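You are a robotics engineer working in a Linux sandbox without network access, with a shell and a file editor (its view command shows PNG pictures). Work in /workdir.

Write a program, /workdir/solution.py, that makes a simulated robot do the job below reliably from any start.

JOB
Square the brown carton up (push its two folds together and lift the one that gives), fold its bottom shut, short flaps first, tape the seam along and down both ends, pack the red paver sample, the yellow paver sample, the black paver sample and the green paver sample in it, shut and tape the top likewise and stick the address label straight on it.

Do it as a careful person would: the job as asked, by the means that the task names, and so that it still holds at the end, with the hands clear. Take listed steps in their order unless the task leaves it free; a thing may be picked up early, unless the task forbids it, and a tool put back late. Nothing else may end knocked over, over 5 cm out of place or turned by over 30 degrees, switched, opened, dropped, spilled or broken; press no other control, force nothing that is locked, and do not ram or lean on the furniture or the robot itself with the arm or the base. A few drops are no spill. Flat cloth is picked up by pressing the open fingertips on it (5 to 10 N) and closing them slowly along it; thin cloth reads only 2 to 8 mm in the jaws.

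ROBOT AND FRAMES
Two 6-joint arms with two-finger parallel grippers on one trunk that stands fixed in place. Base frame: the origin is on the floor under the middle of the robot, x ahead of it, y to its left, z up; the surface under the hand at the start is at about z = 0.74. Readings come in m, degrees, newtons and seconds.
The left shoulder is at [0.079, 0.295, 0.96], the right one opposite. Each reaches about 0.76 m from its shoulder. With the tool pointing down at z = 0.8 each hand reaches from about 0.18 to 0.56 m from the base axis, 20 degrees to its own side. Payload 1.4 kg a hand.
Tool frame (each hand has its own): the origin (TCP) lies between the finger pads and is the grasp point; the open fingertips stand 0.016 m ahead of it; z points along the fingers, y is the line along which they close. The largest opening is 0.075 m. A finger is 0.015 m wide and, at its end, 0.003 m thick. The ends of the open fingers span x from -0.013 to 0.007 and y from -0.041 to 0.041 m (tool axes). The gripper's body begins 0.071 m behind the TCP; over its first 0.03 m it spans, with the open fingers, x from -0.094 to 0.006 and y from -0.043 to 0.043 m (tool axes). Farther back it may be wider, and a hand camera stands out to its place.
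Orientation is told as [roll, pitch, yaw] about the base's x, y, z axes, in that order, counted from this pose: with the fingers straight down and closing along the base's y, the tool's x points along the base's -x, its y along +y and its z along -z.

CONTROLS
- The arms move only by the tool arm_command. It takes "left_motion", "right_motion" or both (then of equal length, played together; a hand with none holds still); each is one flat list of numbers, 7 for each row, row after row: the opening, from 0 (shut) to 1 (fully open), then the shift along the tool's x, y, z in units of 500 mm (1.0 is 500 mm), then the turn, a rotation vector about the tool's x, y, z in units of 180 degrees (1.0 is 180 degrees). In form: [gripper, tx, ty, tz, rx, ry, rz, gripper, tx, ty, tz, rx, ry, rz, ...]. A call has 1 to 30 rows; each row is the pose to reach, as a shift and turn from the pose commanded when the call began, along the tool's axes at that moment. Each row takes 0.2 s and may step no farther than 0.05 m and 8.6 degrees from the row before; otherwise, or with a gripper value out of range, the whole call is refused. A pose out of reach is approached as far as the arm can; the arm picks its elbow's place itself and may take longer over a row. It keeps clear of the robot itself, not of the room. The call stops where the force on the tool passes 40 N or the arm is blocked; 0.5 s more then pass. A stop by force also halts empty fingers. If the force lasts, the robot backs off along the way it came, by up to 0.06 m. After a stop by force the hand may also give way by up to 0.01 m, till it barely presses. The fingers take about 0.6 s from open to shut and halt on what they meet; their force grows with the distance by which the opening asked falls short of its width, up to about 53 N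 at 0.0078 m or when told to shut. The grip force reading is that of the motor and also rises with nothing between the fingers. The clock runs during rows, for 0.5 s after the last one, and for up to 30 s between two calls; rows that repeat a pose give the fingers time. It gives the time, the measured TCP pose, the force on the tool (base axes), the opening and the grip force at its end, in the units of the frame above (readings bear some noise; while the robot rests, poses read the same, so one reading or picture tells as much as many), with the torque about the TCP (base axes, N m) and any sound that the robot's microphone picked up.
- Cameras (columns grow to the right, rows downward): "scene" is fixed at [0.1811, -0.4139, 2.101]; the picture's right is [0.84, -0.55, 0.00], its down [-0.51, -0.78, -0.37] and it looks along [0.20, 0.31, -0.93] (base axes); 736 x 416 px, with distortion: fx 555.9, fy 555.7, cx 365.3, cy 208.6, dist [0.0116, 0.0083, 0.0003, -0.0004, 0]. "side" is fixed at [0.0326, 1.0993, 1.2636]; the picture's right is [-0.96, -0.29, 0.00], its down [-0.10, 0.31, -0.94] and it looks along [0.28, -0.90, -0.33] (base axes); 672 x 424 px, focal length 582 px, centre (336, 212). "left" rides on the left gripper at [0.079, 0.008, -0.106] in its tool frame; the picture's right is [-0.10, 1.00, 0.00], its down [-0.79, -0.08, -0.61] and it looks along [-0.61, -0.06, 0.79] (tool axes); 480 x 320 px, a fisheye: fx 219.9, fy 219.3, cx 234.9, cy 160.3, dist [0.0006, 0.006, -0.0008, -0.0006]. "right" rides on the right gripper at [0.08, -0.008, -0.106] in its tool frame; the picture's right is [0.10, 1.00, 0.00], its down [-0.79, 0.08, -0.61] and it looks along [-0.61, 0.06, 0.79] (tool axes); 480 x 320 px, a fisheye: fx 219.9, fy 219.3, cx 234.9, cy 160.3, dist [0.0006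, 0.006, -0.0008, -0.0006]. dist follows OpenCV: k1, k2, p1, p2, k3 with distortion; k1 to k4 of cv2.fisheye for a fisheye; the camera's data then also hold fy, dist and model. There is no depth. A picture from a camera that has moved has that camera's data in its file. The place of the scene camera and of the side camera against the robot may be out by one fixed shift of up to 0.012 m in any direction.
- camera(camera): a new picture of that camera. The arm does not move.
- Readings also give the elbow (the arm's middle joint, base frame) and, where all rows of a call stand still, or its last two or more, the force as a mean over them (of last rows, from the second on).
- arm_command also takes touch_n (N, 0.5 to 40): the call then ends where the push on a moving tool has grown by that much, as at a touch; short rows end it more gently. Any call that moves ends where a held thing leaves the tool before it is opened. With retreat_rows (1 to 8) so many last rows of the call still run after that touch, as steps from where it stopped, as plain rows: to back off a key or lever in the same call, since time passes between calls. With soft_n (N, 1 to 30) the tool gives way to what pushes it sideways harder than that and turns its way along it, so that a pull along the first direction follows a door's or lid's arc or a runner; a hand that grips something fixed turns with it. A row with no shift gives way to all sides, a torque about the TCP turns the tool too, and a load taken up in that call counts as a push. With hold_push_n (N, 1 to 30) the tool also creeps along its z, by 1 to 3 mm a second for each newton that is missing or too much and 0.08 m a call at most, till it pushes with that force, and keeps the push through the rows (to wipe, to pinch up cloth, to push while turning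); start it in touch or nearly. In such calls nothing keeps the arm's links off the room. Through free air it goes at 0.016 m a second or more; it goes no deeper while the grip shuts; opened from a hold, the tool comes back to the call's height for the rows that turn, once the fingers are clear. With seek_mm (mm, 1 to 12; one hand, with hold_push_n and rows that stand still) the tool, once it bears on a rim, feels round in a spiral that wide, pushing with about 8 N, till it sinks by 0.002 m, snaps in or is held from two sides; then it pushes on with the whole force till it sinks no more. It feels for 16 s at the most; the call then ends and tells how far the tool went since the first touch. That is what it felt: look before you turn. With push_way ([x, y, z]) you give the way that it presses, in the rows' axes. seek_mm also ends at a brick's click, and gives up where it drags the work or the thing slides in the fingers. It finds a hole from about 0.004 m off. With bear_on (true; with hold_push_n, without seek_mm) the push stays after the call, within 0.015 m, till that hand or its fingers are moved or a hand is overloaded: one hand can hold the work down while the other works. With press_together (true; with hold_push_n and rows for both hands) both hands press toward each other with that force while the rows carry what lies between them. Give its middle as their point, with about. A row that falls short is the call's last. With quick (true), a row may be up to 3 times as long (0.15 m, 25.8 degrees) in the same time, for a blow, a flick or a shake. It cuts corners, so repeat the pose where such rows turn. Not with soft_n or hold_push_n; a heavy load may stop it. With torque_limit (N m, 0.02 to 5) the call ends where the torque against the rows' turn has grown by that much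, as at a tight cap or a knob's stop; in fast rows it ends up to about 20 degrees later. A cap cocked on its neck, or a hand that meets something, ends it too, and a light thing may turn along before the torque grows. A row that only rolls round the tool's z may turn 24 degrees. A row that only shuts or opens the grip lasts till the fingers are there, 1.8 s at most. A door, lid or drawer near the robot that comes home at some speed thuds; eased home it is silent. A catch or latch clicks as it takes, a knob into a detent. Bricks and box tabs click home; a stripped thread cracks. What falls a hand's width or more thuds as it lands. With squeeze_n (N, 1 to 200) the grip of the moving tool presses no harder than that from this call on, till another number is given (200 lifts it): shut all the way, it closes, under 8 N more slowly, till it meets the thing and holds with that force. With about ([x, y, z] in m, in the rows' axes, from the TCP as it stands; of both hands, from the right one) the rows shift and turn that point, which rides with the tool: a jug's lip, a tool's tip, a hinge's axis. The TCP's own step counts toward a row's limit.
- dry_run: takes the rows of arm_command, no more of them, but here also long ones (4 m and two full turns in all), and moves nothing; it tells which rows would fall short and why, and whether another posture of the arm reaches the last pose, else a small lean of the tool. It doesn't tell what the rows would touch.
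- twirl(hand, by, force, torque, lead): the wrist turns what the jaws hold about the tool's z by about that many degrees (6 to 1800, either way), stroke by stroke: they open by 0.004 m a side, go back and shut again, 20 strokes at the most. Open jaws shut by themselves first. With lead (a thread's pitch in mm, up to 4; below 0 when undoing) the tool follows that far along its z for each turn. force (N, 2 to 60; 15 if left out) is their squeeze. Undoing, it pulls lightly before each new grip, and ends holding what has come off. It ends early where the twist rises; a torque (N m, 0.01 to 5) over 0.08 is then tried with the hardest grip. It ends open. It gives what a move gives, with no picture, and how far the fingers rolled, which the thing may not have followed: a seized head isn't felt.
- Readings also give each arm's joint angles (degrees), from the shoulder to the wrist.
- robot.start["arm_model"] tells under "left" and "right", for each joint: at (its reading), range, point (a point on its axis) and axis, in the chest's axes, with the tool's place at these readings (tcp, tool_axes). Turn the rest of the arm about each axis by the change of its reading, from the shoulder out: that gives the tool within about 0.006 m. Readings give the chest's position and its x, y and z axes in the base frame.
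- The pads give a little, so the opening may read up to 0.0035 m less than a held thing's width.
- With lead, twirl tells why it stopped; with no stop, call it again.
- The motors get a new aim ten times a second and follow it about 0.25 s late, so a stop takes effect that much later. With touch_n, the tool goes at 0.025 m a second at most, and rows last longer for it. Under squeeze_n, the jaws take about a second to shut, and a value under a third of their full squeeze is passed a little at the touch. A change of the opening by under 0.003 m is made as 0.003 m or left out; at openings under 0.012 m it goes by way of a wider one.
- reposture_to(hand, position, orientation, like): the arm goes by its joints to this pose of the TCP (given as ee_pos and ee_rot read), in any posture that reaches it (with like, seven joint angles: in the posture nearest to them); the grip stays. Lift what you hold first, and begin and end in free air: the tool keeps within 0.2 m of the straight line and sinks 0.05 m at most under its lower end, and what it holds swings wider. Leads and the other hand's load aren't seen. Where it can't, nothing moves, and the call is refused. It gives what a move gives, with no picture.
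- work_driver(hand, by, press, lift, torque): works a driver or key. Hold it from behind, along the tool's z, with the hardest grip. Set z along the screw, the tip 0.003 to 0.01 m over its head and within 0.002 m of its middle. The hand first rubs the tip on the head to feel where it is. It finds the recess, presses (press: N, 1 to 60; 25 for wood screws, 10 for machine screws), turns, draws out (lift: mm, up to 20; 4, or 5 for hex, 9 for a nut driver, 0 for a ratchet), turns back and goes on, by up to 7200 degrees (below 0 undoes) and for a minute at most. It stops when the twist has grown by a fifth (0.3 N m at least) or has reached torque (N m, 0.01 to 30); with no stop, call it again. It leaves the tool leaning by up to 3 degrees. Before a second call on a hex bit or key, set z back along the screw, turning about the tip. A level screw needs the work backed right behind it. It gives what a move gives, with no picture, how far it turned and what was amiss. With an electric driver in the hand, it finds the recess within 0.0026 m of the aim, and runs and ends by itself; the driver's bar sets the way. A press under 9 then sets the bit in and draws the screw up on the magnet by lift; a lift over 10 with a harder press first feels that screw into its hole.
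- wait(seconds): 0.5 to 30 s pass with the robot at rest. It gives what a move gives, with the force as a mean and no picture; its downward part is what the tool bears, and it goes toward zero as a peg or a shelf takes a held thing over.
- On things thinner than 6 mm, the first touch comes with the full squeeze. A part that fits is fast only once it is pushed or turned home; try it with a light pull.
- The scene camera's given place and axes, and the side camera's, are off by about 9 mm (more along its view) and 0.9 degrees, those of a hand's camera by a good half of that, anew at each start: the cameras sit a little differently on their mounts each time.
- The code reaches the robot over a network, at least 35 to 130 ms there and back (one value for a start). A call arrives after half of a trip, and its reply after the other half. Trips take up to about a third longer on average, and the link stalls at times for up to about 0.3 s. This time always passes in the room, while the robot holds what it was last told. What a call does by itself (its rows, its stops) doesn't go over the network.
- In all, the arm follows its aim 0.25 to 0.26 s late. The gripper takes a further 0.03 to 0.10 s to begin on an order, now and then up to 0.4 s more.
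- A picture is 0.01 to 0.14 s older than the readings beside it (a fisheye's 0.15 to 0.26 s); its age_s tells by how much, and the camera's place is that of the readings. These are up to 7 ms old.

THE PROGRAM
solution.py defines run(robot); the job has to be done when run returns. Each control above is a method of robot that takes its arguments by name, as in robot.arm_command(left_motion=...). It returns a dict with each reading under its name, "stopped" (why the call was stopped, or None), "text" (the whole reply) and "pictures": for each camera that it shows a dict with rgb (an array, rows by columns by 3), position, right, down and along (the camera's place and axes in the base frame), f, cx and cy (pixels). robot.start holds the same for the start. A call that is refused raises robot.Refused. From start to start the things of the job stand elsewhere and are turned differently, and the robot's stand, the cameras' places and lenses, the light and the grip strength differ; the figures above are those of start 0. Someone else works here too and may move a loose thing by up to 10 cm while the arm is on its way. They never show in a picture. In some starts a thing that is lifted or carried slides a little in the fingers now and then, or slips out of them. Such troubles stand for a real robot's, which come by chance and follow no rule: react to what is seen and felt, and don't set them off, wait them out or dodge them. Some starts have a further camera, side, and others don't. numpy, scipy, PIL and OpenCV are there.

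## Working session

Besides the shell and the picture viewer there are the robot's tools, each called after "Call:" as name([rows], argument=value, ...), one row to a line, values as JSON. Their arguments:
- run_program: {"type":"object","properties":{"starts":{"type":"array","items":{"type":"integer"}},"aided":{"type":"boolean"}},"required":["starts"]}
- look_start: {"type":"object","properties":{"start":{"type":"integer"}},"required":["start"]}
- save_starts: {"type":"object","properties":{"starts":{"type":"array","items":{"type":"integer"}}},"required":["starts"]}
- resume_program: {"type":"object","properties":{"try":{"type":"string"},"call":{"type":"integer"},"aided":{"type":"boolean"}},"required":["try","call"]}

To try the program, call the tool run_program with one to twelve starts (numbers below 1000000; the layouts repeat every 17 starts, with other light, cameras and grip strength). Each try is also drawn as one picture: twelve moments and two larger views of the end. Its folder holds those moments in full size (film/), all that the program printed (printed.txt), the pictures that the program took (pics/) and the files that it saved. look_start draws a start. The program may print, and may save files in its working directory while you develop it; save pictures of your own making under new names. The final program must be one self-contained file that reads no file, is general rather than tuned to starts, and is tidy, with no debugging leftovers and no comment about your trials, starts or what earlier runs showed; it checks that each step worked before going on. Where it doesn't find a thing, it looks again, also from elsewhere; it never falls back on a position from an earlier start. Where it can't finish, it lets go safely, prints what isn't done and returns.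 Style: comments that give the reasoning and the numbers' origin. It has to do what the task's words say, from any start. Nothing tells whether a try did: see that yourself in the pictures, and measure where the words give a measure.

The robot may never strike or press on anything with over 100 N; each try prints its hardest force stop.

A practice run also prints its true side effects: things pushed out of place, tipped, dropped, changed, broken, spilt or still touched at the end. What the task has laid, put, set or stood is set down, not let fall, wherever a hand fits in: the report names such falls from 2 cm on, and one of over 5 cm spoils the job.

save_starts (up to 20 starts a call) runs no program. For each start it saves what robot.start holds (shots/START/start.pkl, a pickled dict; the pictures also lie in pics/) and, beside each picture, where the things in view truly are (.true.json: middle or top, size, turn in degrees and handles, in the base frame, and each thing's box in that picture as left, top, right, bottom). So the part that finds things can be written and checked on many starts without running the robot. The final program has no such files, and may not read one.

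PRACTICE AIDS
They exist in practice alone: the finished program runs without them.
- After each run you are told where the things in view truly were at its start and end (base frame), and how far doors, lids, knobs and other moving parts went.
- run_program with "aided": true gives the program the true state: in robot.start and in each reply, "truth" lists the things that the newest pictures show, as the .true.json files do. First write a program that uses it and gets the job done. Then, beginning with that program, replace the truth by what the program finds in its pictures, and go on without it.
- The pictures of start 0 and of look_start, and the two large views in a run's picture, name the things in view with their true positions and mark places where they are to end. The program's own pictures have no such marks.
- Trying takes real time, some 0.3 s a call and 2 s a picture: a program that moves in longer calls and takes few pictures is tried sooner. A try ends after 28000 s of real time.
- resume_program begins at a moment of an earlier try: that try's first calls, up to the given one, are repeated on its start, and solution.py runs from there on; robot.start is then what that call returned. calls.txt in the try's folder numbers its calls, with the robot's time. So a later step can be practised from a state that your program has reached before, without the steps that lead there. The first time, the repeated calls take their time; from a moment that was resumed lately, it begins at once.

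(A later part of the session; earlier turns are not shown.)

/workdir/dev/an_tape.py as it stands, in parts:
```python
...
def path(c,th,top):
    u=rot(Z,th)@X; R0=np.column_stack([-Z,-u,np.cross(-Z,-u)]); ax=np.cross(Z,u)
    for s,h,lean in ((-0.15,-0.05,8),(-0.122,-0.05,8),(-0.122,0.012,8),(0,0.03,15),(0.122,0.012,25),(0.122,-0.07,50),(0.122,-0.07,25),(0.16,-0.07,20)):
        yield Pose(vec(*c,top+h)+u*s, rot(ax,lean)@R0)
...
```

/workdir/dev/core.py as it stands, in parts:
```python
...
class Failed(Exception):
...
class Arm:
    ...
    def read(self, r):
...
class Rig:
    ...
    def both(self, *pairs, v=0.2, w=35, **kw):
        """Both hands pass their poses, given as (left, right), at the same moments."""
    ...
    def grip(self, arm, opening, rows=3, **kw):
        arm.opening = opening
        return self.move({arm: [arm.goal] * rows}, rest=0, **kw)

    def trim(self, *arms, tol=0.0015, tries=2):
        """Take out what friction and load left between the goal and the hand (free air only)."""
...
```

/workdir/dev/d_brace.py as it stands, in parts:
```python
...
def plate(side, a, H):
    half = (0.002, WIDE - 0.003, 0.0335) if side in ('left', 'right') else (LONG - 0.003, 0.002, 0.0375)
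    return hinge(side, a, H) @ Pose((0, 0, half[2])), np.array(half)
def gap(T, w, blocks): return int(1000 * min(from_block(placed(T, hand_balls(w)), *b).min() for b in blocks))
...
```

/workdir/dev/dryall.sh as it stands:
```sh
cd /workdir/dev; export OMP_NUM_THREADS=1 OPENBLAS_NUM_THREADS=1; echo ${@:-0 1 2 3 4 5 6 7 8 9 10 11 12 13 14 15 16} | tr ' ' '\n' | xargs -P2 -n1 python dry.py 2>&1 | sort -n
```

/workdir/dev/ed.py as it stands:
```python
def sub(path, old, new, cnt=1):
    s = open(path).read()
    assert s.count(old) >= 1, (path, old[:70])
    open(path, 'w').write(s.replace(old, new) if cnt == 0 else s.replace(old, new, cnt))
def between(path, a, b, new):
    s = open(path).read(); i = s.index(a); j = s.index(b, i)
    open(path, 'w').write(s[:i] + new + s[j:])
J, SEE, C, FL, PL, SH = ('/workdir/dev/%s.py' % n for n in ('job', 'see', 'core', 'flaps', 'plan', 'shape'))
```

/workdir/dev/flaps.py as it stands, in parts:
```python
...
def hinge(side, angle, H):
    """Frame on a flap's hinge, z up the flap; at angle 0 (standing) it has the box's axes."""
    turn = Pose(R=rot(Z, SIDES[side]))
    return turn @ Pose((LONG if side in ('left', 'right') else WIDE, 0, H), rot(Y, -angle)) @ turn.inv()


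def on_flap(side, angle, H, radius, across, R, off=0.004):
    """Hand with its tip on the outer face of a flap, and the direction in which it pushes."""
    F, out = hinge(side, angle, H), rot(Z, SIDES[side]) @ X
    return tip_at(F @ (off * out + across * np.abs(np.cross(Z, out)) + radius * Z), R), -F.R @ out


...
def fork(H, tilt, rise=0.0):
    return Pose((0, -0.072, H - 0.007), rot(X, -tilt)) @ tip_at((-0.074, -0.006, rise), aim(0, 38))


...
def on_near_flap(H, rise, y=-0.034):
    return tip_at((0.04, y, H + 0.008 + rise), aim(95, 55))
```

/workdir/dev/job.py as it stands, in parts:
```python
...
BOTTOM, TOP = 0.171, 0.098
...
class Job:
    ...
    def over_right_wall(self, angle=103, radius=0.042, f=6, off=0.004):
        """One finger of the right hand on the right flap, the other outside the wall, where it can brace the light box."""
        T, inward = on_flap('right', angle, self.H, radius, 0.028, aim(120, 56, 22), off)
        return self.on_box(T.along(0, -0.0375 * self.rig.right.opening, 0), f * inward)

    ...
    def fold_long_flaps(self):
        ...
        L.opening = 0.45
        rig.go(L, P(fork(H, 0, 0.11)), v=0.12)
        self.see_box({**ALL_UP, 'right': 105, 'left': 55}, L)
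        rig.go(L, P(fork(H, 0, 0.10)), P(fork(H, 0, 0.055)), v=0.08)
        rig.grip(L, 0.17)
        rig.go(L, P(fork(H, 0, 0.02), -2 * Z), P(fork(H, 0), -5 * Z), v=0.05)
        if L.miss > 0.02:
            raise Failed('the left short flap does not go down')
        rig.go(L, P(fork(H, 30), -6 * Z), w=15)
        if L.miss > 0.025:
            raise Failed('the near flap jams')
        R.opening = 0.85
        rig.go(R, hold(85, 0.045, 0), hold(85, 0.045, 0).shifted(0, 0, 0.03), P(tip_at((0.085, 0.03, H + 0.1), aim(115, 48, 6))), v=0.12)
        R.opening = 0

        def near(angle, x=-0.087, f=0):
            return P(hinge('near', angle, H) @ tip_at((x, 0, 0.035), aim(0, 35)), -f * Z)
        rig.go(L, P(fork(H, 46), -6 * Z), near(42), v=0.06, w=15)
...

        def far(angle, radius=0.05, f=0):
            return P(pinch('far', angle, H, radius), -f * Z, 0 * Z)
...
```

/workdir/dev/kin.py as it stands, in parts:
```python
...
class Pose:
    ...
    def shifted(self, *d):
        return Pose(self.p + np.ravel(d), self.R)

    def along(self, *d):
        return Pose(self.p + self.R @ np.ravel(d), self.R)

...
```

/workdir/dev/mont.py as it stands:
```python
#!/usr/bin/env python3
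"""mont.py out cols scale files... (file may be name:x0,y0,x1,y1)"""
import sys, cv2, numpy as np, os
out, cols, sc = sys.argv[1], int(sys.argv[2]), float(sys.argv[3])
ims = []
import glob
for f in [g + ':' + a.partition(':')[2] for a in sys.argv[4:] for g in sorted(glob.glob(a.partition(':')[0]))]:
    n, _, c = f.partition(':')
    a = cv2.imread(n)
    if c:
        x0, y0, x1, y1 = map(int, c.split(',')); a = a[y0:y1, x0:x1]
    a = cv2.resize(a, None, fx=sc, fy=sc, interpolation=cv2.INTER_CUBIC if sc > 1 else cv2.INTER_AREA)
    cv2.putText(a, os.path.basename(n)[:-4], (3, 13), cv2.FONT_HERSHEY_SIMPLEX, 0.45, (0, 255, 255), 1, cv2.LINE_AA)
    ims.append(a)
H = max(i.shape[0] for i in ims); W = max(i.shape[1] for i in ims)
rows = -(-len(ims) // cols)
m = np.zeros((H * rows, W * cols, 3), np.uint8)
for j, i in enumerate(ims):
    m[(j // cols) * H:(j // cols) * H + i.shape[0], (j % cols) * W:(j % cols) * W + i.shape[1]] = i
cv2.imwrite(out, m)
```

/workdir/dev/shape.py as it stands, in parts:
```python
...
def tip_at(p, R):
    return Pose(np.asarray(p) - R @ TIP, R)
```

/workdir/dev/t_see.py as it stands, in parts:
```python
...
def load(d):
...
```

Call:
resume_program(try="066_start40", call=191, aided=true)

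```text
start 40: the program ran to its end; ended at 296 s after 40 calls; force stops 0; side effects: sample carton front bottom is still touched; picture: runs/067_start40/film.png
truly, at the start (base frame, m): brown carton middle [0.504, -0.159, 0.742], turned -110.0 degrees; paver sample middle [0.539, 0.232, 0.757], turned 59.0 degrees; brown carton inside top [0.464, -0.144, 0.818], turned -110.0 degrees; paver sample middle [0.411, 0.155, 0.757], turned -96.0 degrees; paver sample middle [0.396, 0.244, 0.757], turned 97.0 degrees; paver sample middle [0.548, 0.123, 0.757], turned 46.0 degrees; address label middle [0.693, 0.14, 0.815], turned -77.0 degrees; brown carton left bottom flap middle [0.439, -0.097, 0.748], turned to 0.0 degrees (shut 90.0, open 0.0); brown carton front bottom flap middle [0.423, -0.129, 0.742], turned to 0.0 degrees (shut 90.0, open 0.0); brown carton back bottom flap middle [0.371, -0.27, 0.751], turned to 0.0 degrees (shut 90.0, open 0.0); brown carton right bottom flap middle [0.362, -0.304, 0.744], turned to -0.0 degrees (shut 90.0, open 0.0); brown carton left wall middle [0.516, -0.126, 0.748], turned to 2.0 degrees (shut 90.0, open 0.0); brown carton back wall middle [0.452, -0.3, 0.751], turned to 178.0 degrees (shut 90.0, open 0.0); label feeder middle [0.718, 0.146, 0.777], turned -77.0 degrees; brown carton left top flap middle [0.593, -0.155, 0.748], turned to 0.0 degrees (shut 90.0, open 0.0); brown carton front top flap middle [0.585, -0.189, 0.742], turned to 0.0 degrees (shut 90.0, open 0.0)
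truly, at the end (base frame, m): brown carton middle [0.345, -0.048, 0.91], turned -34.0 degrees; paver sample middle [0.539, 0.232, 0.757], turned 59.0 degrees; brown carton inside top [0.393, 0.024, 0.923], turned -34.0 degrees; paver sample middle [0.41, 0.162, 0.757], turned -104.0 degrees; paver sample middle [0.396, 0.244, 0.757], turned 97.0 degrees; paver sample middle [0.548, 0.123, 0.757], turned 46.0 degrees; address label middle [0.693, 0.14, 0.815], turned -77.0 degrees; brown carton left bottom flap middle [0.335, 0.063, 0.926], turned to 88.1 degrees (shut 90.0, open 0.0); brown carton front bottom flap middle [0.37, -0.01, 0.981], turned to 28.0 degrees (shut 90.0, open 0.0); brown carton front top flap middle [0.328, -0.073, 0.829], turned to 0.0 degrees (shut 90.0, open 0.0); brown carton left wall middle [0.295, 0.072, 0.883], turned to 87.5 degrees (shut 90.0, open 0.0); brown carton right top flap middle [0.464, -0.076, 0.806], turned to 0.0 degrees (shut 90.0, open 0.0); brown carton right wall middle [0.481, -0.052, 0.883], turned to 87.5 degrees (shut 90.0, open 0.0); brown carton right bottom flap middle [0.46, -0.015, 0.931], turned to 79.7 degrees (shut 90.0, open 0.0); brown carton back bottom flap middle [0.449, 0.096, 0.936], turned to -5.8 degrees (shut 90.0, open 0.0); brown carton left top flap middle [0.279, 0.048, 0.806], turned to 1.0 degrees (shut 90.0, open 0.0)
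truly, parts that move: brown carton left bottom flap turns from 90 (shut) to 0 (open) degrees: 0 at the start, 0 to 111.5 on the way, 88.1 at the end; brown carton front bottom flap turns from 90 (shut) to 0 (open) degrees: 0 at the start, -0.9 to 55.2 on the way, 28 at the end; brown carton back bottom flap turns from 90 (shut) to 0 (open) degrees: 0 at the start, -5.8 to 0 on the way, -5.8 at the end; brown carton right bottom flap turns from 90 (shut) to 0 (open) degrees: -0 at the start, -0 to 115.7 on the way, 79.7 at the end; brown carton left wall turns from 90 (shut) to 0 (open) degrees: 2 at the start, 2 to 92 on the way, 87.5 at the end; brown carton back wall turns from 90 (shut) to 0 (open) degrees: 178 at the start, 88 to 178 on the way, 92.5 at the end; brown carton left top flap turns from 90 (shut) to 0 (open) degrees: 0 at the start, 0 to 1 on the way, 1 at the end; brown carton front top flap turns from 90 (shut) to 0 (open) degrees: 0 at the start, -0.9 to 1.5 on the way, 0 at the end
FAILED 5 fold the bottom shut long ['fold_long_flaps:691'] Failed('the near flap does not go down')
```

```bash
cd /workdir; python dev/show.py
```

```text
/workdir/runs/067_start40
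[191|0] resumed /workdir/runs/066_start40/ck_05.key 0.00019999999999997797
[191|0] === STEP 5 fold the bottom shut long
[192|256] G:664 l e[6 2 1] F[2 1 0] w33.9 r e[3 -4 -11] F[2 4 3] w46.4 | .427 -.056 -49 lw89 rbf116 lbf57 Kbf-6
[195|256] FIT see_box:153 guess (.419 -.059 -48) got (.420 -.057 -49) [-6. 9.] share .99 true (.427 -.056 -49) ([.368, -.106, .864], -48.0,
[196|259] G:666 l e[2 -1 3] F[-2 -1 -1] w33.9 r e[3 -4 -11] F[3 3 4] w46.4 | .427 -.056 -49 lw89 rbf116 lbf57 Kbf-6
[198|260] G:667 l e[2 -1 2] F[0 -1 0] w13.0 r e[3 -4 -11] F[1 4 4] w46.4 | .427 -.056 -49 lw89 rbf116 lbf57 Kbf-6
[200|263] G:668 l e[2 -2 6] F[-4 -1 7] w13.0 r e[3 -4 -11] F[2 4 3] w46.4 | .427 -.057 -48 lw89 rbf116 lbf100 Kbf-6
[202|266] G:671 l e[3 1 3] F[0 -1 7] w13.0 r e[4 -4 -11] F[1 3 3] w46.1 | .427 -.057 -48 lw89 rbf116 lbf104 fbf22 Kbf-6
[204|268] G:675 l e[3 1 3] F[0 -1 8] w13.0 r e[-1 2 1] F[1 2 1] w64.1 | .427 -.057 -48 lw89 rbf81 lbf104 fbf22 Kbf-6
[207|273] G:680 l e[5 4 5] F[6 0 -1] w12.8 | .431 -.045 -53 lw89 rbf80 lbf97 fbf22 Kbf-6
[209|279] G:681 l e[5 5 8] F[4 0 -1] w5.5 | .429 -.046 -51 lw88 rbf80 lbf96 fbf27 Kbf-6
[211|281] G:682 l e[4 7 15] F[-2 -1 5] w4.9 | .433 -.045 -55 lw89 rbf86 lbf95 fbf51 Kbf-6 Ktf7
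[213|284] G:684 l e[4 6 15] F[-2 0 5] w4.9 r e[0 -2 5] F[0 0 0] | .433 -.045 -55 lw89 rbf86 lbf95 fbf51 Kbf-6
[215|285] G:685 l e[4 6 15] F[-2 -1 6] w4.9 r e[-1 -1 3] F[0 -1 0] | .432 -.045 -55 lw89 rbf86 lbf95 fbf51 Kbf-6
[217|286] G:685 l e[4 6 15] F[-2 -1 5] w4.6 r e[0 -1 2] F[-1 -2 -1] | .432 -.045 -55 lw89 rbf86 lbf95 fbf51 Kbf-6
[219|289] G:686 l e[3 8 9] F[0 -1 4] w4.6 r e[1 0 14] F[0 -1 13] | .435 -.044 -56 lw89 rbf87 lbf95 fbf55 Kbf-6
[221|290] G:687 l e[0 6 0] F[0 0 2] w13.0 r e[-3 -11 -5] F[0 0 3] | .440 -.036 -54 lw87 rbf86 lbf90 fbf54 Kbf-6
[224|294] G:688 l e[-1 5 3] F[-2 1 -1] w12.5 r e[-6 -18 -14] F[0 0 2] | .388 .010 -34 lw88 rbf80 lbf88 fbf28 Kbf-6
[226|295] G:689 r e[-13 -49 -47] F[-1 -2 0] | .388 .010 -34 lw88 rbf80 lbf88 fbf28 Kbf-6 | .388 .010 -34 lw88 rbf80 lbf88 fbf28 Kbf-6
[231|295] end real 345
```

```bash
cd /workdir; ls runs/067_start40/ runs/067_start40/pics | head -70; grep -n "snap" runs/067_start40/log.txt | cut -c1-250 | sed -n 5,14p
```

```text
runs/067_start40/:
calls.txt
ck_crash.pkl
film
film.png
log.txt
p193_fold_long_flaps664_scene.pk
p193_fold_long_flaps664_scene.png
p194__scene.pk
p194__scene.png
p195__left.pk
p195__left.png
p197_fold_long_flaps666_scene.pk
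p197_fold_long_flaps666_scene.png
p199_fold_long_flaps667_scene.pk
p199_fold_long_flaps667_scene.png
p201_fold_long_flaps668_scene.pk
p201_fold_long_flaps668_scene.png
p203_fold_long_flaps671_scene.pk
p203_fold_long_flaps671_scene.png
p205_fold_long_flaps675_scene.pk
p205_fold_long_flaps675_scene.png
p208_fold_long_flaps680_scene.pk
p208_fold_long_flaps680_scene.png
p210_fold_long_flaps681_scene.pk
p210_fold_long_flaps681_scene.png
p212_fold_long_flaps682_scene.pk
p212_fold_long_flaps682_scene.png
p214_fold_long_flaps684_scene.pk
p214_fold_long_flaps684_scene.png
p216_fold_long_flaps685_scene.pk
p216_fold_long_flaps685_scene.png
p218_fold_long_flaps685_scene.pk
p218_fold_long_flaps685_scene.png
p220_fold_long_flaps686_scene.pk
p220_fold_long_flaps686_scene.png
p222_fold_long_flaps687_scene.pk
p222_fold_long_flaps687_scene.png
p225_fold_long_flaps688_scene.pk
p225_fold_long_flaps688_scene.png
p227_fold_long_flaps689_scene.pk
p227_fold_long_flaps689_scene.png
p228_fail_scene.pk
p228_fail_scene.png
p229_fail_side.pk
p229_fail_side.png
p230_fail_left.pk
p230_fail_left.png
p231_fail_right.pk
p231_fail_right.png
pics
printed.txt
solution.py
trace.txt

runs/067_start40/pics:
222_scene.json
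222_scene.png
223_scene.json
223_scene.png
224_left.json
224_left.png
226_scene.json
226_scene.png
228_scene.json
228_scene.png
230_scene.json
230_scene.png
232_scene.json
232_scene.png
13:[203|266]   snap fold_long_flaps671 (0.427 -0.057 -48) bw=91 lw=89 rw=89 rbf=116 lbf=104 fbf=22 Kbf=-6 rtf=-0 ltf=0
15:[205|268]   snap fold_long_flaps675 (0.427 -0.057 -48) bw=91 lw=89 rw=89 lbf=104 fbf=22 rbf=81 Kbf=-6 ltf=0 ftf=0
18:[208|273]   snap fold_long_flaps680 (0.431 -0.045 -53) bw=91 lw=89 rw=89 lbf=97 fbf=22 rbf=80 Kbf=-6 ltf=0 ftf=-0
20:[210|279]   snap fold_long_flaps681 (0.429 -0.046 -51) bw=92 lw=88 rw=88 lbf=96 fbf=27 rbf=80 Kbf=-6 ltf=0 ftf=-0
22:[212|281]   snap fold_long_flaps682 (0.433 -0.045 -55) bw=91 lw=89 rw=89 lbf=95 fbf=51 rbf=86 Kbf=-6 ltf=0 ftf=-0 Ktf=7
24:[214|284]   snap fold_long_flaps684 (0.433 -0.045 -55) bw=91 lw=89 rw=89 fbf=51 lbf=95 rbf=86 Kbf=-6 ltf=0 ftf=-0 rtf=-0
26:[216|285]   snap fold_long_flaps685 (0.432 -0.045 -55) bw=91 lw=89 rw=89 fbf=51 lbf=95 rbf=86 Kbf=-6 ltf=0 ftf=-0 rtf=-0
28:[218|286]   snap fold_long_flaps685 (0.432 -0.045 -55) bw=91 lw=89 rw=89 fbf=51 lbf=95 rbf=86 Kbf=-6 ltf=0 ftf=-0 rtf=-0
30:[220|289]   snap fold_long_flaps686 (0.435 -0.044 -56) bw=91 lw=89 rw=89 fbf=55 lbf=95 rbf=87 Kbf=-6 ltf=0 ftf=-0 rtf=0
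32:[222|290]   snap fold_long_flaps687 (0.440 -0.036 -54) bw=93 lw=87 rw=87 fbf=54 lbf=90 rbf=86 Kbf=-6 ltf=0 ftf=-0
```

```bash
cd /workdir; R=runs/067_start40; python dev/mont.py v/a.png 3 2.4 "$R/p20[358]*.png:190,130,380,290" "$R/p21[02]*.png:190,130,380,290" "$R/p22[02]*.png:190,130,380,290"  "$R/p225*.png:190,130,380,290"
```

```text
(no output)
```

View /workdir/v/a.png

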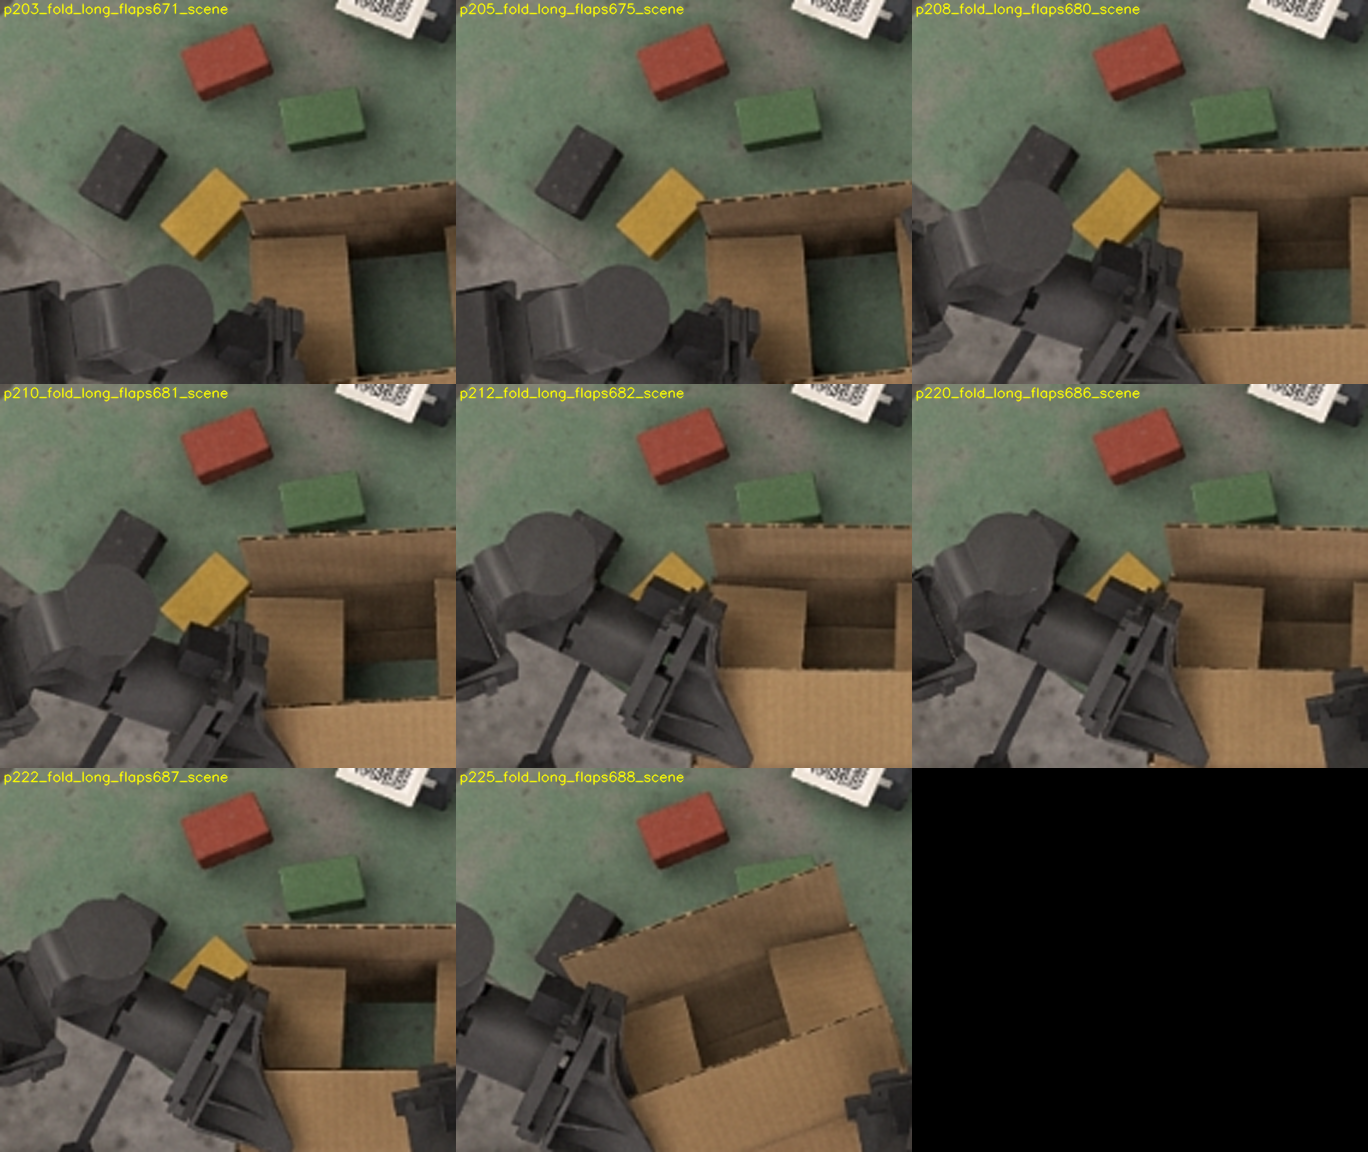

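```bash
cd /workdir/dev; cat > d_fork.py <<'EOF'
exec(open('d_brace.py').read().split('for az, dip, roll in')[0])
H = BOTTOM
for y in (0.028, 0.036):
  for Rm in ((120, 56, 22), (125, 60, 22)):
    T = on_flap('right', 103, H, 0.042, y, aim(*Rm))[0].along(0, -0.0375 * 0.62, 0)
    for e in ((0, 0, 0), (0.003, -0.004, -0.011)):
        print(y, Rm, e, [gap(T.shifted(*e), 0.0465, [plate('near', a, H)]) for a in (20, 30, 40, 50, 60, 70)], 'far', gap(T.shifted(*e), 0.0465, [plate('far', 0, H)]))
EOF
python d_fork.py
```

```text
0.028 (120, 56, 22) (0, 0, 0) [13, 12, 6, 3, 8, 5] far 28
0.028 (120, 56, 22) (0.003, -0.004, -0.011) [12, 3, 0, -6, -2, 0] far 23
0.028 (125, 60, 22) (0, 0, 0) [21, 19, 11, 8, 11, 8] far 23
0.028 (125, 60, 22) (0.003, -0.004, -0.011) [17, 10, 7, -1, 0, 1] far 17
0.036 (120, 56, 22) (0, 0, 0) [14, 16, 14, 9, 11, 12] far 24
0.036 (120, 56, 22) (0.003, -0.004, -0.011) [12, 10, 5, 1, 0, 7] far 17
0.036 (125, 60, 22) (0, 0, 0) [19, 24, 19, 14, 16, 15] far 20
0.036 (125, 60, 22) (0.003, -0.004, -0.011) [20, 18, 12, 6, 5, 9] far 12
```

```bash
cd /workdir/dev; cat > /tmp/e1.py <<'EOF'
import sys; sys.path.insert(0,'/workdir/dev')
from ed import *
between(J, "        rig.go(L, P(fork(H, 30), -6 * Z), w=15)\n", "        def far(angle, radius=0.05, f=0):", '''        rig.both((P(fork(H, 25), -6 * Z), hold(100, f=4.5)), (P(fork(H, 46), -7 * Z), hold(96, f=4)), w=15)
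        if L.miss > 0.025:
            raise Failed('the near flap jams')

        def near(angle, x=-0.087, f=0):
            return P(hinge('near', angle, H) @ tip_at((x, 0, 0.035), aim(0, 35)), -f * Z)
        rig.go(L, P(fork(H, 26), -3 * Z), near(23), v=0.08, w=25)
        rig.grip(L, 0)
        rig.go(L, near(25, f=7), near(44, f=8), w=18)
        R.opening = 0.85
        rig.go(R, hold(85, 0.045, 0), hold(85, 0.045, 0).shifted(0, 0, 0.03), P(tip_at((0.085, 0.03, H + 0.1), aim(115, 48, 6))), v=0.12)
        R.opening = 0
        rig.go(L, near(72, f=8), w=18)
        # Only on a flap this low does a fingertip hold by friction; on a steeper one it pushes the box away.
        rig.go(R, P(on_near_flap(H, 0.07, -0.04)), P(on_near_flap(H, 0.04, -0.028)), v=0.12)
        rig.trim(R)
        rig.both((near(72, f=8), P(on_near_flap(H, 0.02, -0.028))), (near(72, f=3), P(on_near_flap(H, 0.012, -0.028), (0, 1, -7))), v=0.04)
        rig.go(L, near(72))
        rig.grip(L, 0.17)
        rig.go(L, near(72, -0.135), near(55, -0.145).shifted(0, 0, 0.04), v=0.07)
        rig.go(R, P(on_near_flap(H, -0.002, -0.028), -13 * Z), v=0.04)
        if R.miss > 0.018:
            raise Failed('the near flap does not go down')

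''')
sub(J, "radius, 0.028, aim(120, 56, 22), off)", "radius, 0.033, aim(120, 56, 22), off)")
EOF
python /tmp/e1.py; timeout 500 bash dryall.sh 6 9 2>&1 | tail -12
```

```text
6 (0.43 -0.08 -52) (0.47 -0.15 -80) (0.54 -0.54 40) t 676 cpu 19 puts 4 nudges 0 slides 5 fold_right_flap:624r=1 tape:759fix=8 
9 (0.41 -0.08 -52) (0.45 -0.09 -70) (0.42 -0.45 55) t 716 cpu 27 puts 6 nudges 0 slides 5 take:261fix=4 fold_long_flaps:690fix=-4 fold_long_flaps:698fix=5 tape:753fix=0 tape:755fix=0 tape:759fix=3 
```

Call:
resume_program(try="066_start40", call=191, aided=true)

```text
start 40: the program ran to its end; ended at 294 s after 42 calls; force stops 0; side effects: sample carton front bottom is still touched; picture: runs/068_start40/film.png
truly, at the start (base frame, m): brown carton middle [0.504, -0.159, 0.742], turned -110.0 degrees; paver sample middle [0.539, 0.232, 0.757], turned 59.0 degrees; brown carton inside top [0.464, -0.144, 0.818], turned -110.0 degrees; paver sample middle [0.411, 0.155, 0.757], turned -96.0 degrees; paver sample middle [0.396, 0.244, 0.757], turned 97.0 degrees; paver sample middle [0.548, 0.123, 0.757], turned 46.0 degrees; address label middle [0.693, 0.14, 0.815], turned -77.0 degrees; brown carton left bottom flap middle [0.439, -0.097, 0.748], turned to 0.0 degrees (shut 90.0, open 0.0); brown carton front bottom flap middle [0.423, -0.129, 0.742], turned to 0.0 degrees (shut 90.0, open 0.0); brown carton back bottom flap middle [0.371, -0.27, 0.751], turned to 0.0 degrees (shut 90.0, open 0.0); brown carton right bottom flap middle [0.362, -0.304, 0.744], turned to -0.0 degrees (shut 90.0, open 0.0); brown carton left wall middle [0.516, -0.126, 0.748], turned to 2.0 degrees (shut 90.0, open 0.0); brown carton back wall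 middle [0.452, -0.3, 0.751], turned to 178.0 degrees (shut 90.0, open 0.0); label feeder middle [0.718, 0.146, 0.777], turned -77.0 degrees; brown carton left top flap middle [0.593, -0.155, 0.748], turned to 0.0 degrees (shut 90.0, open 0.0); brown carton front top flap middle [0.585, -0.189, 0.742], turned to 0.0 degrees (shut 90.0, open 0.0)
truly, at the end (base frame, m): brown carton middle [0.343, -0.04, 0.899], turned -41.0 degrees; paver sample middle [0.539, 0.232, 0.757], turned 59.0 degrees; brown carton inside top [0.4, 0.019, 0.929], turned -41.0 degrees; paver sample middle [0.41, 0.162, 0.757], turned -104.0 degrees; paver sample middle [0.396, 0.244, 0.757], turned 97.0 degrees; paver sample middle [0.548, 0.123, 0.757], turned 46.0 degrees; address label middle [0.693, 0.14, 0.815], turned -77.0 degrees; brown carton left bottom flap middle [0.348, 0.064, 0.942], turned to 88.5 degrees (shut 90.0, open 0.0); brown carton front bottom flap middle [0.374, -0.021, 0.972], turned to 38.2 degrees (shut 90.0, open 0.0); brown carton left wall middle [0.312, 0.09, 0.903], turned to 87.4 degrees (shut 90.0, open 0.0); brown carton right wall middle [0.478, -0.057, 0.872], turned to 87.4 degrees (shut 90.0, open 0.0); brown carton front top flap middle [0.326, -0.041, 0.814], turned to -0.1 degrees (shut 90.0, open 0.0); brown carton right bottom flap middle [0.46, -0.03, 0.925], turned to 82.6 degrees (shut 90.0, open 0.0); brown carton right top flap middle [0.461, -0.059, 0.791], turned to -0.0 degrees (shut 90.0, open 0.0); brown carton left top flap middle [0.296, 0.088, 0.822], turned to 0.1 degrees (shut 90.0, open 0.0); brown carton back bottom flap middle [0.466, 0.076, 0.96], turned to -5.8 degrees (shut 90.0, open 0.0)
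truly, parts that move: brown carton left bottom flap turns from 90 (shut) to 0 (open) degrees: 0 at the start, 0 to 104.8 on the way, 88.5 at the end; brown carton front bottom flap turns from 90 (shut) to 0 (open) degrees: 0 at the start, -0.5 to 63.3 on the way, 38.2 at the end; brown carton back bottom flap turns from 90 (shut) to 0 (open) degrees: 0 at the start, -5.8 to 0 on the way, -5.8 at the end; brown carton right bottom flap turns from 90 (shut) to 0 (open) degrees: -0 at the start, -0 to 115.6 on the way, 82.6 at the end; brown carton left wall turns from 90 (shut) to 0 (open) degrees: 2 at the start, 2 to 92.5 on the way, 87.4 at the end; brown carton back wall turns from 90 (shut) to 0 (open) degrees: 178 at the start, 87.5 to 178 on the way, 87.6 at the end; brown carton left top flap turns from 90 (shut) to 0 (open) degrees: 0 at the start, 0 to 0.1 on the way, 0.1 at the end; brown carton front top flap turns from 90 (shut) to 0 (open) degrees: 0 at the start, -0.1 to 0.4 on the way, -0.1 at the end
FAILED 5 fold the bottom shut long ['fold_long_flaps:693'] Failed('the near flap does not go down')
```

```bash
cd /workdir; python dev/show.py
```

```text
/workdir/runs/068_start40
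[191|0] resumed /workdir/runs/066_start40/ck_05.key 0.00019999999999997797
[191|0] === STEP 5 fold the bottom shut long
[192|256] G:664 l e[6 3 2] F[2 0 1] w33.9 r e[3 -4 -11] F[2 4 3] w46.4 | .427 -.056 -49 lw89 rbf116 lbf57 Kbf-6
[195|256] FIT see_box:153 guess (.419 -.059 -48) got (.421 -.057 -49) [-6. 9.] share .99 true (.427 -.056 -49) ([.368, -.106, .864], -48.0,
[196|259] G:666 l e[2 -1 2] F[-3 -1 -2] w33.9 r e[3 -4 -11] F[3 3 4] w46.4 | .427 -.056 -49 lw89 rbf116 lbf57 Kbf-6
[198|260] G:667 l e[2 -1 3] F[0 -1 0] w13.0 r e[3 -4 -11] F[3 4 4] w46.4 | .427 -.056 -49 lw89 rbf116 lbf57 Kbf-6
[200|262] G:668 l e[3 -3 7] F[-3 -1 8] w13.0 r e[3 -4 -11] F[3 3 4] w46.4 | .427 -.057 -48 lw89 rbf116 lbf99 Kbf-6
[202|267] G:671 l e[4 2 1] F[-1 0 6] w12.8 r e[-2 -8 -12] F[-3 -3 -1] w46.4 | .427 -.056 -49 lw90 rbf111 lbf105 fbf40 Kbf-6
[204|270] G:677 l e[4 3 -5] F[2 1 -2] w12.5 r e[-6 -10 -11] F[-2 -3 0] w46.4 | .426 -.044 -55 lw90 rbf113 lbf84 fbf13 Kbf-6
[206|271] G:678 l e[4 0 -3] F[2 0 -3] w2.6 r e[-6 -9 -10] F[-2 -3 0] w46.1 | .421 -.043 -51 lw90 rbf115 lbf84 fbf21 Kbf-6
[208|274] G:679 l e[-2 -1 -9] F[1 -1 4] w2.6 r e[-9 -10 -10] F[-2 -4 0] w46.4 | .422 -.037 -54 lw92 rbf111 lbf86 fbf41 Kbf-6
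[210|276] G:681 l e[-2 -1 -9] F[-1 -1 4] w2.6 r e[-2 3 2] F[2 3 2] w63.2 | .422 -.037 -54 lw92 rbf106 lbf86 fbf41 Kbf-6
[212|279] G:683 l e[5 10 3] F[-7 0 16] w2.6 | .444 -.027 -50 lw92 rbf89 lbf90 fbf63 Kbf-6
[214|281] G:685 l e[6 10 3] F[-7 0 15] w2.6 r e[-3 -1 4] F[1 1 1] | .444 -.027 -50 lw92 rbf89 lbf90 fbf63 Kbf-6
[216|283] G:686 l e[6 10 3] F[-5 0 14] w2.6 r e[-3 2 5] F[1 1 0] | .444 -.027 -49 lw92 rbf89 lbf90 fbf63 Kbf-6
[218|284] G:686 l e[6 10 3] F[-6 1 15] w2.6 r e[-1 2 5] F[0 0 1] | .445 -.027 -50 lw92 rbf89 lbf90 fbf63 Kbf-6
[220|286] G:687 l e[8 14 3] F[-3 2 9] w2.6 r e[-1 1 1] F[0 0 7] | .448 -.025 -49 lw92 rbf89 lbf91 fbf63 Kbf-6
[222|288] G:688 l e[8 14 3] F[-5 1 7] w2.6 r e[-1 1 1] F[0 0 5] | .448 -.025 -49 lw92 rbf89 lbf91 fbf63 Kbf-6
[224|289] G:689 l e[8 12 5] F[-5 0 6] w13.0 r e[-1 -1 0] F[1 -1 6] | .449 -.025 -48 lw92 rbf89 lbf91 fbf56 Kbf-6
[226|292] G:690 l e[5 3 1] F[0 0 0] w12.8 r e[-10 -15 -13] F[-1 0 2] | .395 .016 -42 lw87 rbf83 lbf88 fbf38 Kbf-6
[228|293] G:691 r e[-17 -48 -45] F[-1 -1 1] | .395 .016 -42 lw87 rbf83 lbf88 fbf38 Kbf-6 | .395 .016 -42 lw87 rbf83 lbf88 fbf38 Kbf-6
[233|293] end real 185
```

```bash
cd /workdir/dev; cat dbg.py xh.py
```

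```text
"""Development helpers: logging, picture saving, checkpoints."""
import pickle, time, os, traceback
import cv2, numpy as np
np.set_printoptions(precision=3, suppress=True, linewidth=200)
S = dict(n=0, t=0.0, truth=None, t0=time.time(), npic=0, tag='')
def say(*a):
    with open('log.txt', 'a') as f: print(f"[{S['n']}|{S['t']:.0f}]", *a, file=f)
class Spy:
    def __init__(self, robot):
        self._r = robot; self.start = robot.start; self.Refused = robot.Refused; S['truth'] = robot.start.get('truth')
    def __getattr__(self, name):
        def f(**kw):
            r = getattr(self._r, name)(**kw); S['n'] += 1
            S['t'] = r.get('time_s', S['t']); S['truth'] = r.get('truth', S['truth']); S['last'] = r
            odd = [f'{k}: {v}' for k, v in r.items() if k not in ('text', 'truth', 'pictures', 'time_s', 'taken') and not any(w in k for w in ('mean force', 'stops so far', 'stopped in', '_ee_', '_ft_', '_grip_w', '_grasp_f', 'joint', 'elbow', 'chest')) and v]
            if odd: say('ODD', name, odd)
            with open('trace.txt', 'a') as g: print(S['n'], name, {k: v for k, v in kw.items() if 'motion' not in k}, r['text'].replace('\n', '; '), file=g)
            for c, p in r.get('pictures', {}).items():
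                n = f"p{S['n']:03d}_{S['tag']}_{c}"
                cv2.imwrite(n + '.png', p['rgb'][..., ::-1])
                pickle.dump(({k: v for k, v in p.items() if k != 'rgb'}, S['truth']), open(n + '.pk', 'wb'))
            return r
        return f
def snap(rig, tag, *cams):
    S['tag'] = tag
    out = [rig.look(c) for c in cams or ('scene', 'side')]
    S['tag'] = ''
    return out
def thing(name):
    t = [t for t in S['truth'] or [] if t['name'] == name]
    return t[0] if t else None
def angles():
    return ' '.join(f"{''.join(w[0] for w in t['name'].split()[2:])if 'back b' not in t['name'] else 'Kbf'}={t['now']:.0f}".replace('btf', 'Ktf') for t in sorted(S['truth'] or [], key=lambda t: t['name'][-8:]) if 'now' in t)
def carton():
    t = thing('brown carton'); i = thing('brown carton inside')
    return f"carton {t and (t['centre'], t['yaw'], t['tilt'])} in {i and (i.get('top', i.get('centre')), i['yaw'])} | {angles()}"
def state(a):
    return f"{a.side[0]} at{a.at} err{((a.at.p - a.goal.p) * 1000).round(1)} {a.at.gap(a.goal)[1]:.1f}d F{a.force.round(0)} w{a.width * 1000:.1f}"
def checkpoint(name, obj):
    rig = obj if hasattr(obj, 'robot') else obj.rig
    r, rig.robot = rig.robot, None
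    pickle.dump((S['n'], obj), open(f'ck_{name}.pkl', 'wb')); rig.robot = r
    say('checkpoint', name, 'call', S['n'], 'real', round(time.time() - S['t0']))
def restore(run, name, robot):
    S['n'], obj = pickle.load(open(f'/workdir/runs/{run}/ck_{name}.pkl', 'rb'))
    rig = obj if hasattr(obj, 'robot') else obj.rig
    rig.robot = robot; S['obj'] = obj
    return obj
def guarded(f):
    def run(robot):
        try: f(Spy(robot))
        except Exception:
            say(traceback.format_exc()[-900:]); print(traceback.format_exc()[-200:])
            if 'obj' in S: checkpoint('crash', S['obj'])
        say('end real', round(time.time() - S['t0']))
    return run
def cam_pose(arm, eye, target, free=lambda T: True):
    """A reachable hand pose whose camera sits at eye and sees target in the upper middle of its picture."""
    from kin import Pose, unit, rot, X, Z
    best = None
    z = unit(np.asarray(target) - eye)
    x0 = unit(np.cross(z, Z + 0.01 * X))
    for a in range(0, 360, 10):
        x = rot(z, a) @ x0
        for tilt in (10, 20):
            C = Pose(eye, np.column_stack([x, np.cross(z, x), z])).turned(x, -tilt)
            T = C @ arm.mount.inv()
            if arm.margin(T) > 2 and free(T):
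                s = min(arm.margin(T), 10) - abs(arm.joints_for(T)[5]) * 0.02
                if best is None or s > best[0]: best = s, T

def torques(a):
    """Joint deflection (deg) and joint torque from the reported wrench."""
    q = a.kin.inverse(a.cmd)
    return (a.q - q), a.kin.jacobian(a.q).T @ np.r_[a.force, a.torque]

def wall():
    t = [t['now'] if 'back wall' not in t['name'] else 180 - t['now'] for t in S['truth'] if 'wall' in t['name'] and 'now' in t]
    c = thing('brown carton')
    return t and round(t[0], 1), c and (c['centre'], c['yaw'], c['tilt'])
def truth_blocks(T=None):
    from kin import Pose, rot, Z
    return [(t['name'], Pose(t['centre'], rot(Z, t['yaw'])), np.array(t['size']) / 2) for t in T or S['truth'] if 'size' in t and 'centre' in t and 'carton' not in t['name']]
def clear(arm, T, blocks):
    from shape import arm_balls, from_block
    b = arm_balls(arm.kin, T, arm.opening * 0.075)
    return min((round(float(from_block(b, P, h).min()), 3), n) for n, P, h in blocks), int(arm.margin(T))
"""experiment helpers"""
from plan import *
from dbg import *
def body():
    a, b = (thing('brown carton ' + k) for k in ('left wall', 'right wall'))
    if not (a and b): return None
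    a, b = a['centre'], b['centre']; d = np.subtract(b, a); c = (np.add(a, b)) / 2
    return Pose((c[0], c[1], 0.74), rot(Z, np.degrees(np.arctan2(d[1], d[0]))))
def bs():
    b = body()
    return b and '(%.3f %.3f %.0f)' % (b.p[0], b.p[1], np.degrees(np.arctan2(b.R[1, 0], b.R[0, 0])))
def arc(B, H, n, a, R3, r=0.05, w=0.0, off=0.005, f=0.0):
    d = 0.11 if n % 180 == 0 else 0.075
    P = Pose(R=rot(Z, n)) @ Pose((d, 0, H), rot(Y, -a))
    return pushing(B @ tip_at(P @ vec(off, w, r), R3), B.R @ P.R @ vec(-f, 0, 0), TIP)
def rel(B, a):
    return f"{a.side[0]} tip{(B.inv() @ (a.at @ TIP) * 1000).round()} err{(B.R.T @ (a.at.p - a.goal.p) * 1000).round()} F{(B.R.T @ a.force).round()}"
def flap(n, a, H):
    d = 0.11 if n % 180 == 0 else 0.075
    return Pose(R=rot(Z, n)) @ Pose((d, 0, H), rot(Y, -a)) @ Pose(R=rot(Z, -n))
GRIP_B = Pose((-0.178, 0.033, -0.004), rot(Y, -20) @ rot(Z, 180) @ DOWN)
GUN_UP = np.column_stack([-Z, X, -Y])
def gun_at(B, x, z, lean, fx=0, fz=0, y=0, grip=GRIP_B):
    return pushing(B @ Pose((x, y, z), rot(Y, -lean) @ GUN_UP) @ grip, B.R @ vec(fx, 0, fz), grip.inv().p)
def gun_rel(B, R, grip=GRIP_B):
    G = B.inv() @ R.at @ grip.inv(); w = np.degrees(rotvec(G.R @ GUN_UP.T))
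    return f"roller{(G.p * 1000).round()} lean {-w[1]:.0f} roll {w[0]:.0f} yaw {w[2]:.0f} F{(B.R.T @ R.force).round()}"
def extra():
    return [{k: v for k, v in t.items() if k != 'box'} for t in S['truth'] or [] if 'tape' in t['name'] or 'strip' in t['name']]
```

```bash
cd /workdir; R=runs/068_start40; python dev/mont.py v/a.png 4 1.9 "$R/p20[3579]*.png:200,170,390,340" "$R/p21[13]*.png:200,170,390,340" "$R/p22[57]*.png:200,170,390,340"
```

```text
(no output)
```

View /workdir/v/a.png

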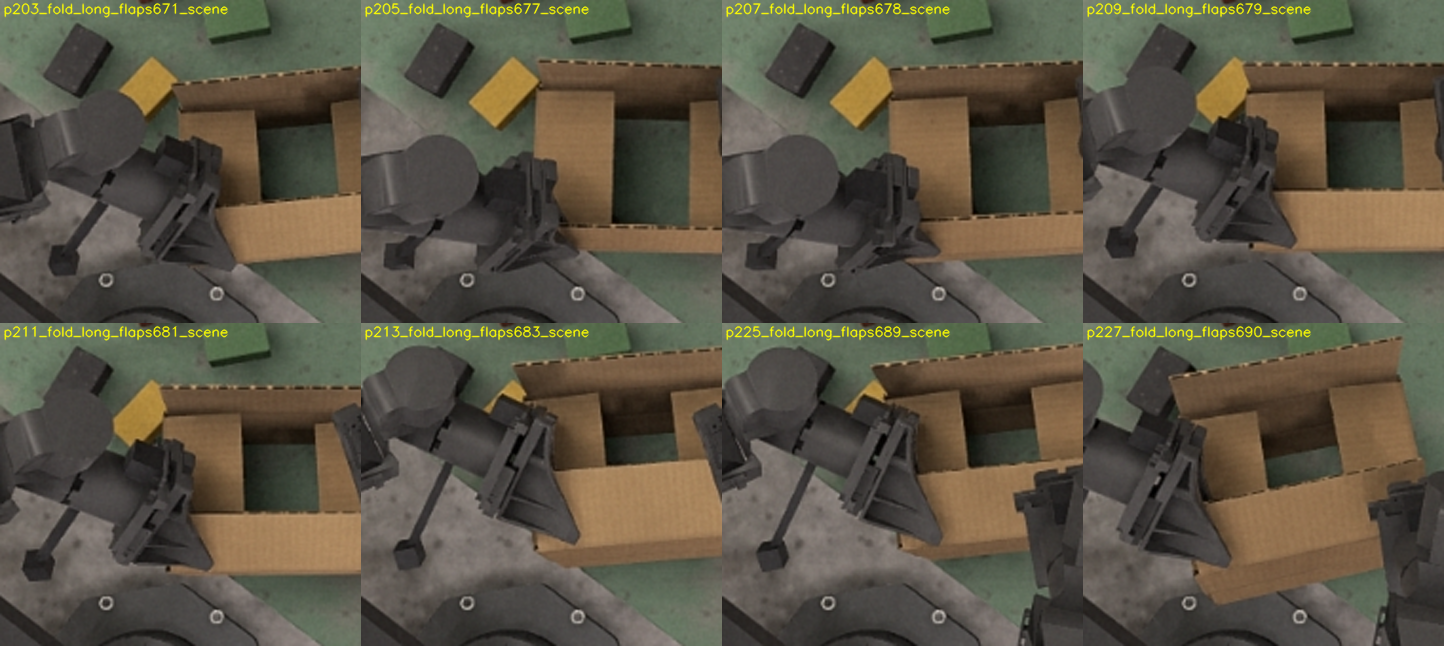

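```bash
cd /workdir; grep -E "^(206|208|212|220) " runs/068_start40/trace.txt | grep -oE "^[0-9]+|left_grip_width: [0-9.]+|left_grasp_force: [0-9.]+|left_ft_force: [^;]+|left_ft_torque: [^;]+" | paste - - - - -; python - <<'EOF'
import pickle,glob,sys
sys.path.insert(0,'dev')
from kin import *
np.set_printoptions(precision=1,suppress=True)
for f in sorted(glob.glob('runs/068_start40/p2*scene.pk'))[:15]:
    t={x['name']:x for x in pickle.load(open(f,'rb'))[1]}
    c=t.get('brown carton'); 
    print(f[-40:-9], c and (c['centre'],c['yaw'],c['tilt']), t.get('brown carton front bottom flap',{}).get('centre'), t.get('brown carton left wall',{}).get('centre'))
EOF
```

```text
206	left_ft_force: [1.7, -1.6, -2.8]	left_ft_torque: [-0.06, -0.11, -0.16]	left_grip_width: 0.0026	left_grasp_force: 50.1
208	left_ft_force: [0.0, -1.3, 4.2]	left_ft_torque: [-0.35, -0.58, -0.17]	left_grip_width: 0.0026	left_grasp_force: 50.4
212	left_ft_force: [-4.6, 5.7, 15.7]	left_ft_torque: [2.49, -0.31, 0.62]	left_grip_width: 0.0026	left_grasp_force: 49.7
220	left_ft_force: [-0.7, 3.8, 8.9]	left_ft_torque: [2.19, -0.29, 0.11]	left_grip_width: 0.0026	left_grasp_force: 50.4
start40/p201_fold_long_flaps668 ([0.369, -0.107, 0.864], -48.0, 90) [0.368, -0.107, 0.95] [0.353, 0.027, 0.864]
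start40/p203_fold_long_flaps671 ([0.369, -0.107, 0.864], -49.0, 90) [0.388, -0.091, 0.941] [0.354, 0.028, 0.864]
start40/p205_fold_long_flaps677 ([0.363, -0.088, 0.871], -55.0, 90) [0.374, -0.088, 0.956] [0.363, 0.048, 0.879]
start40/p207_fold_long_flaps678 ([0.362, -0.092, 0.875], -51.0, 91) [0.378, -0.087, 0.959] [0.351, 0.044, 0.882]
start40/p209_fold_long_flaps679 ([0.363, -0.086, 0.869], -54.0, 90) [0.385, -0.074, 0.946] [0.356, 0.053, 0.874]
start40/p211_fold_long_flaps681 ([0.363, -0.086, 0.869], -54.0, 90) [0.385, -0.073, 0.945] [0.356, 0.053, 0.874]
start40/p213_fold_long_flaps683 ([0.387, -0.079, 0.876], -50.0, 94) [0.416, -0.053, 0.939] [0.371, 0.058, 0.869]
start40/p215_fold_long_flaps685 ([0.388, -0.079, 0.876], -50.0, 94) [0.416, -0.053, 0.939] [0.371, 0.058, 0.869]
start40/p217_fold_long_flaps686 ([0.388, -0.079, 0.876], -50.0, 94) [0.416, -0.053, 0.939] [0.371, 0.058, 0.869]
start40/p219_fold_long_flaps686 ([0.388, -0.079, 0.876], -50.0, 94) [0.416, -0.053, 0.939] [0.372, 0.058, 0.869]
start40/p221_fold_long_flaps687 ([0.393, -0.078, 0.874], -49.0, 93) [0.42, -0.052, 0.937] [0.374, 0.059, 0.867]
start40/p223_fold_long_flaps688 ([0.393, -0.078, 0.874], -49.0, 93) [0.42, -0.052, 0.937] [0.374, 0.059, 0.867]
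start40/p225_fold_long_flaps689 ([0.393, -0.078, 0.871], -49.0, 92) [0.417, -0.053, 0.94] [0.375, 0.059, 0.865]
start40/p227_fold_long_flaps690 ([0.343, -0.04, 0.899], -41.0, 98) [0.374, -0.021, 0.972] [0.312, 0.09, 0.903]
start40/p229_fold_long_flaps691 ([0.343, -0.04, 0.899], -41.0, 98) [0.374, -0.021, 0.972] [0.312, 0.09, 0.903]
```

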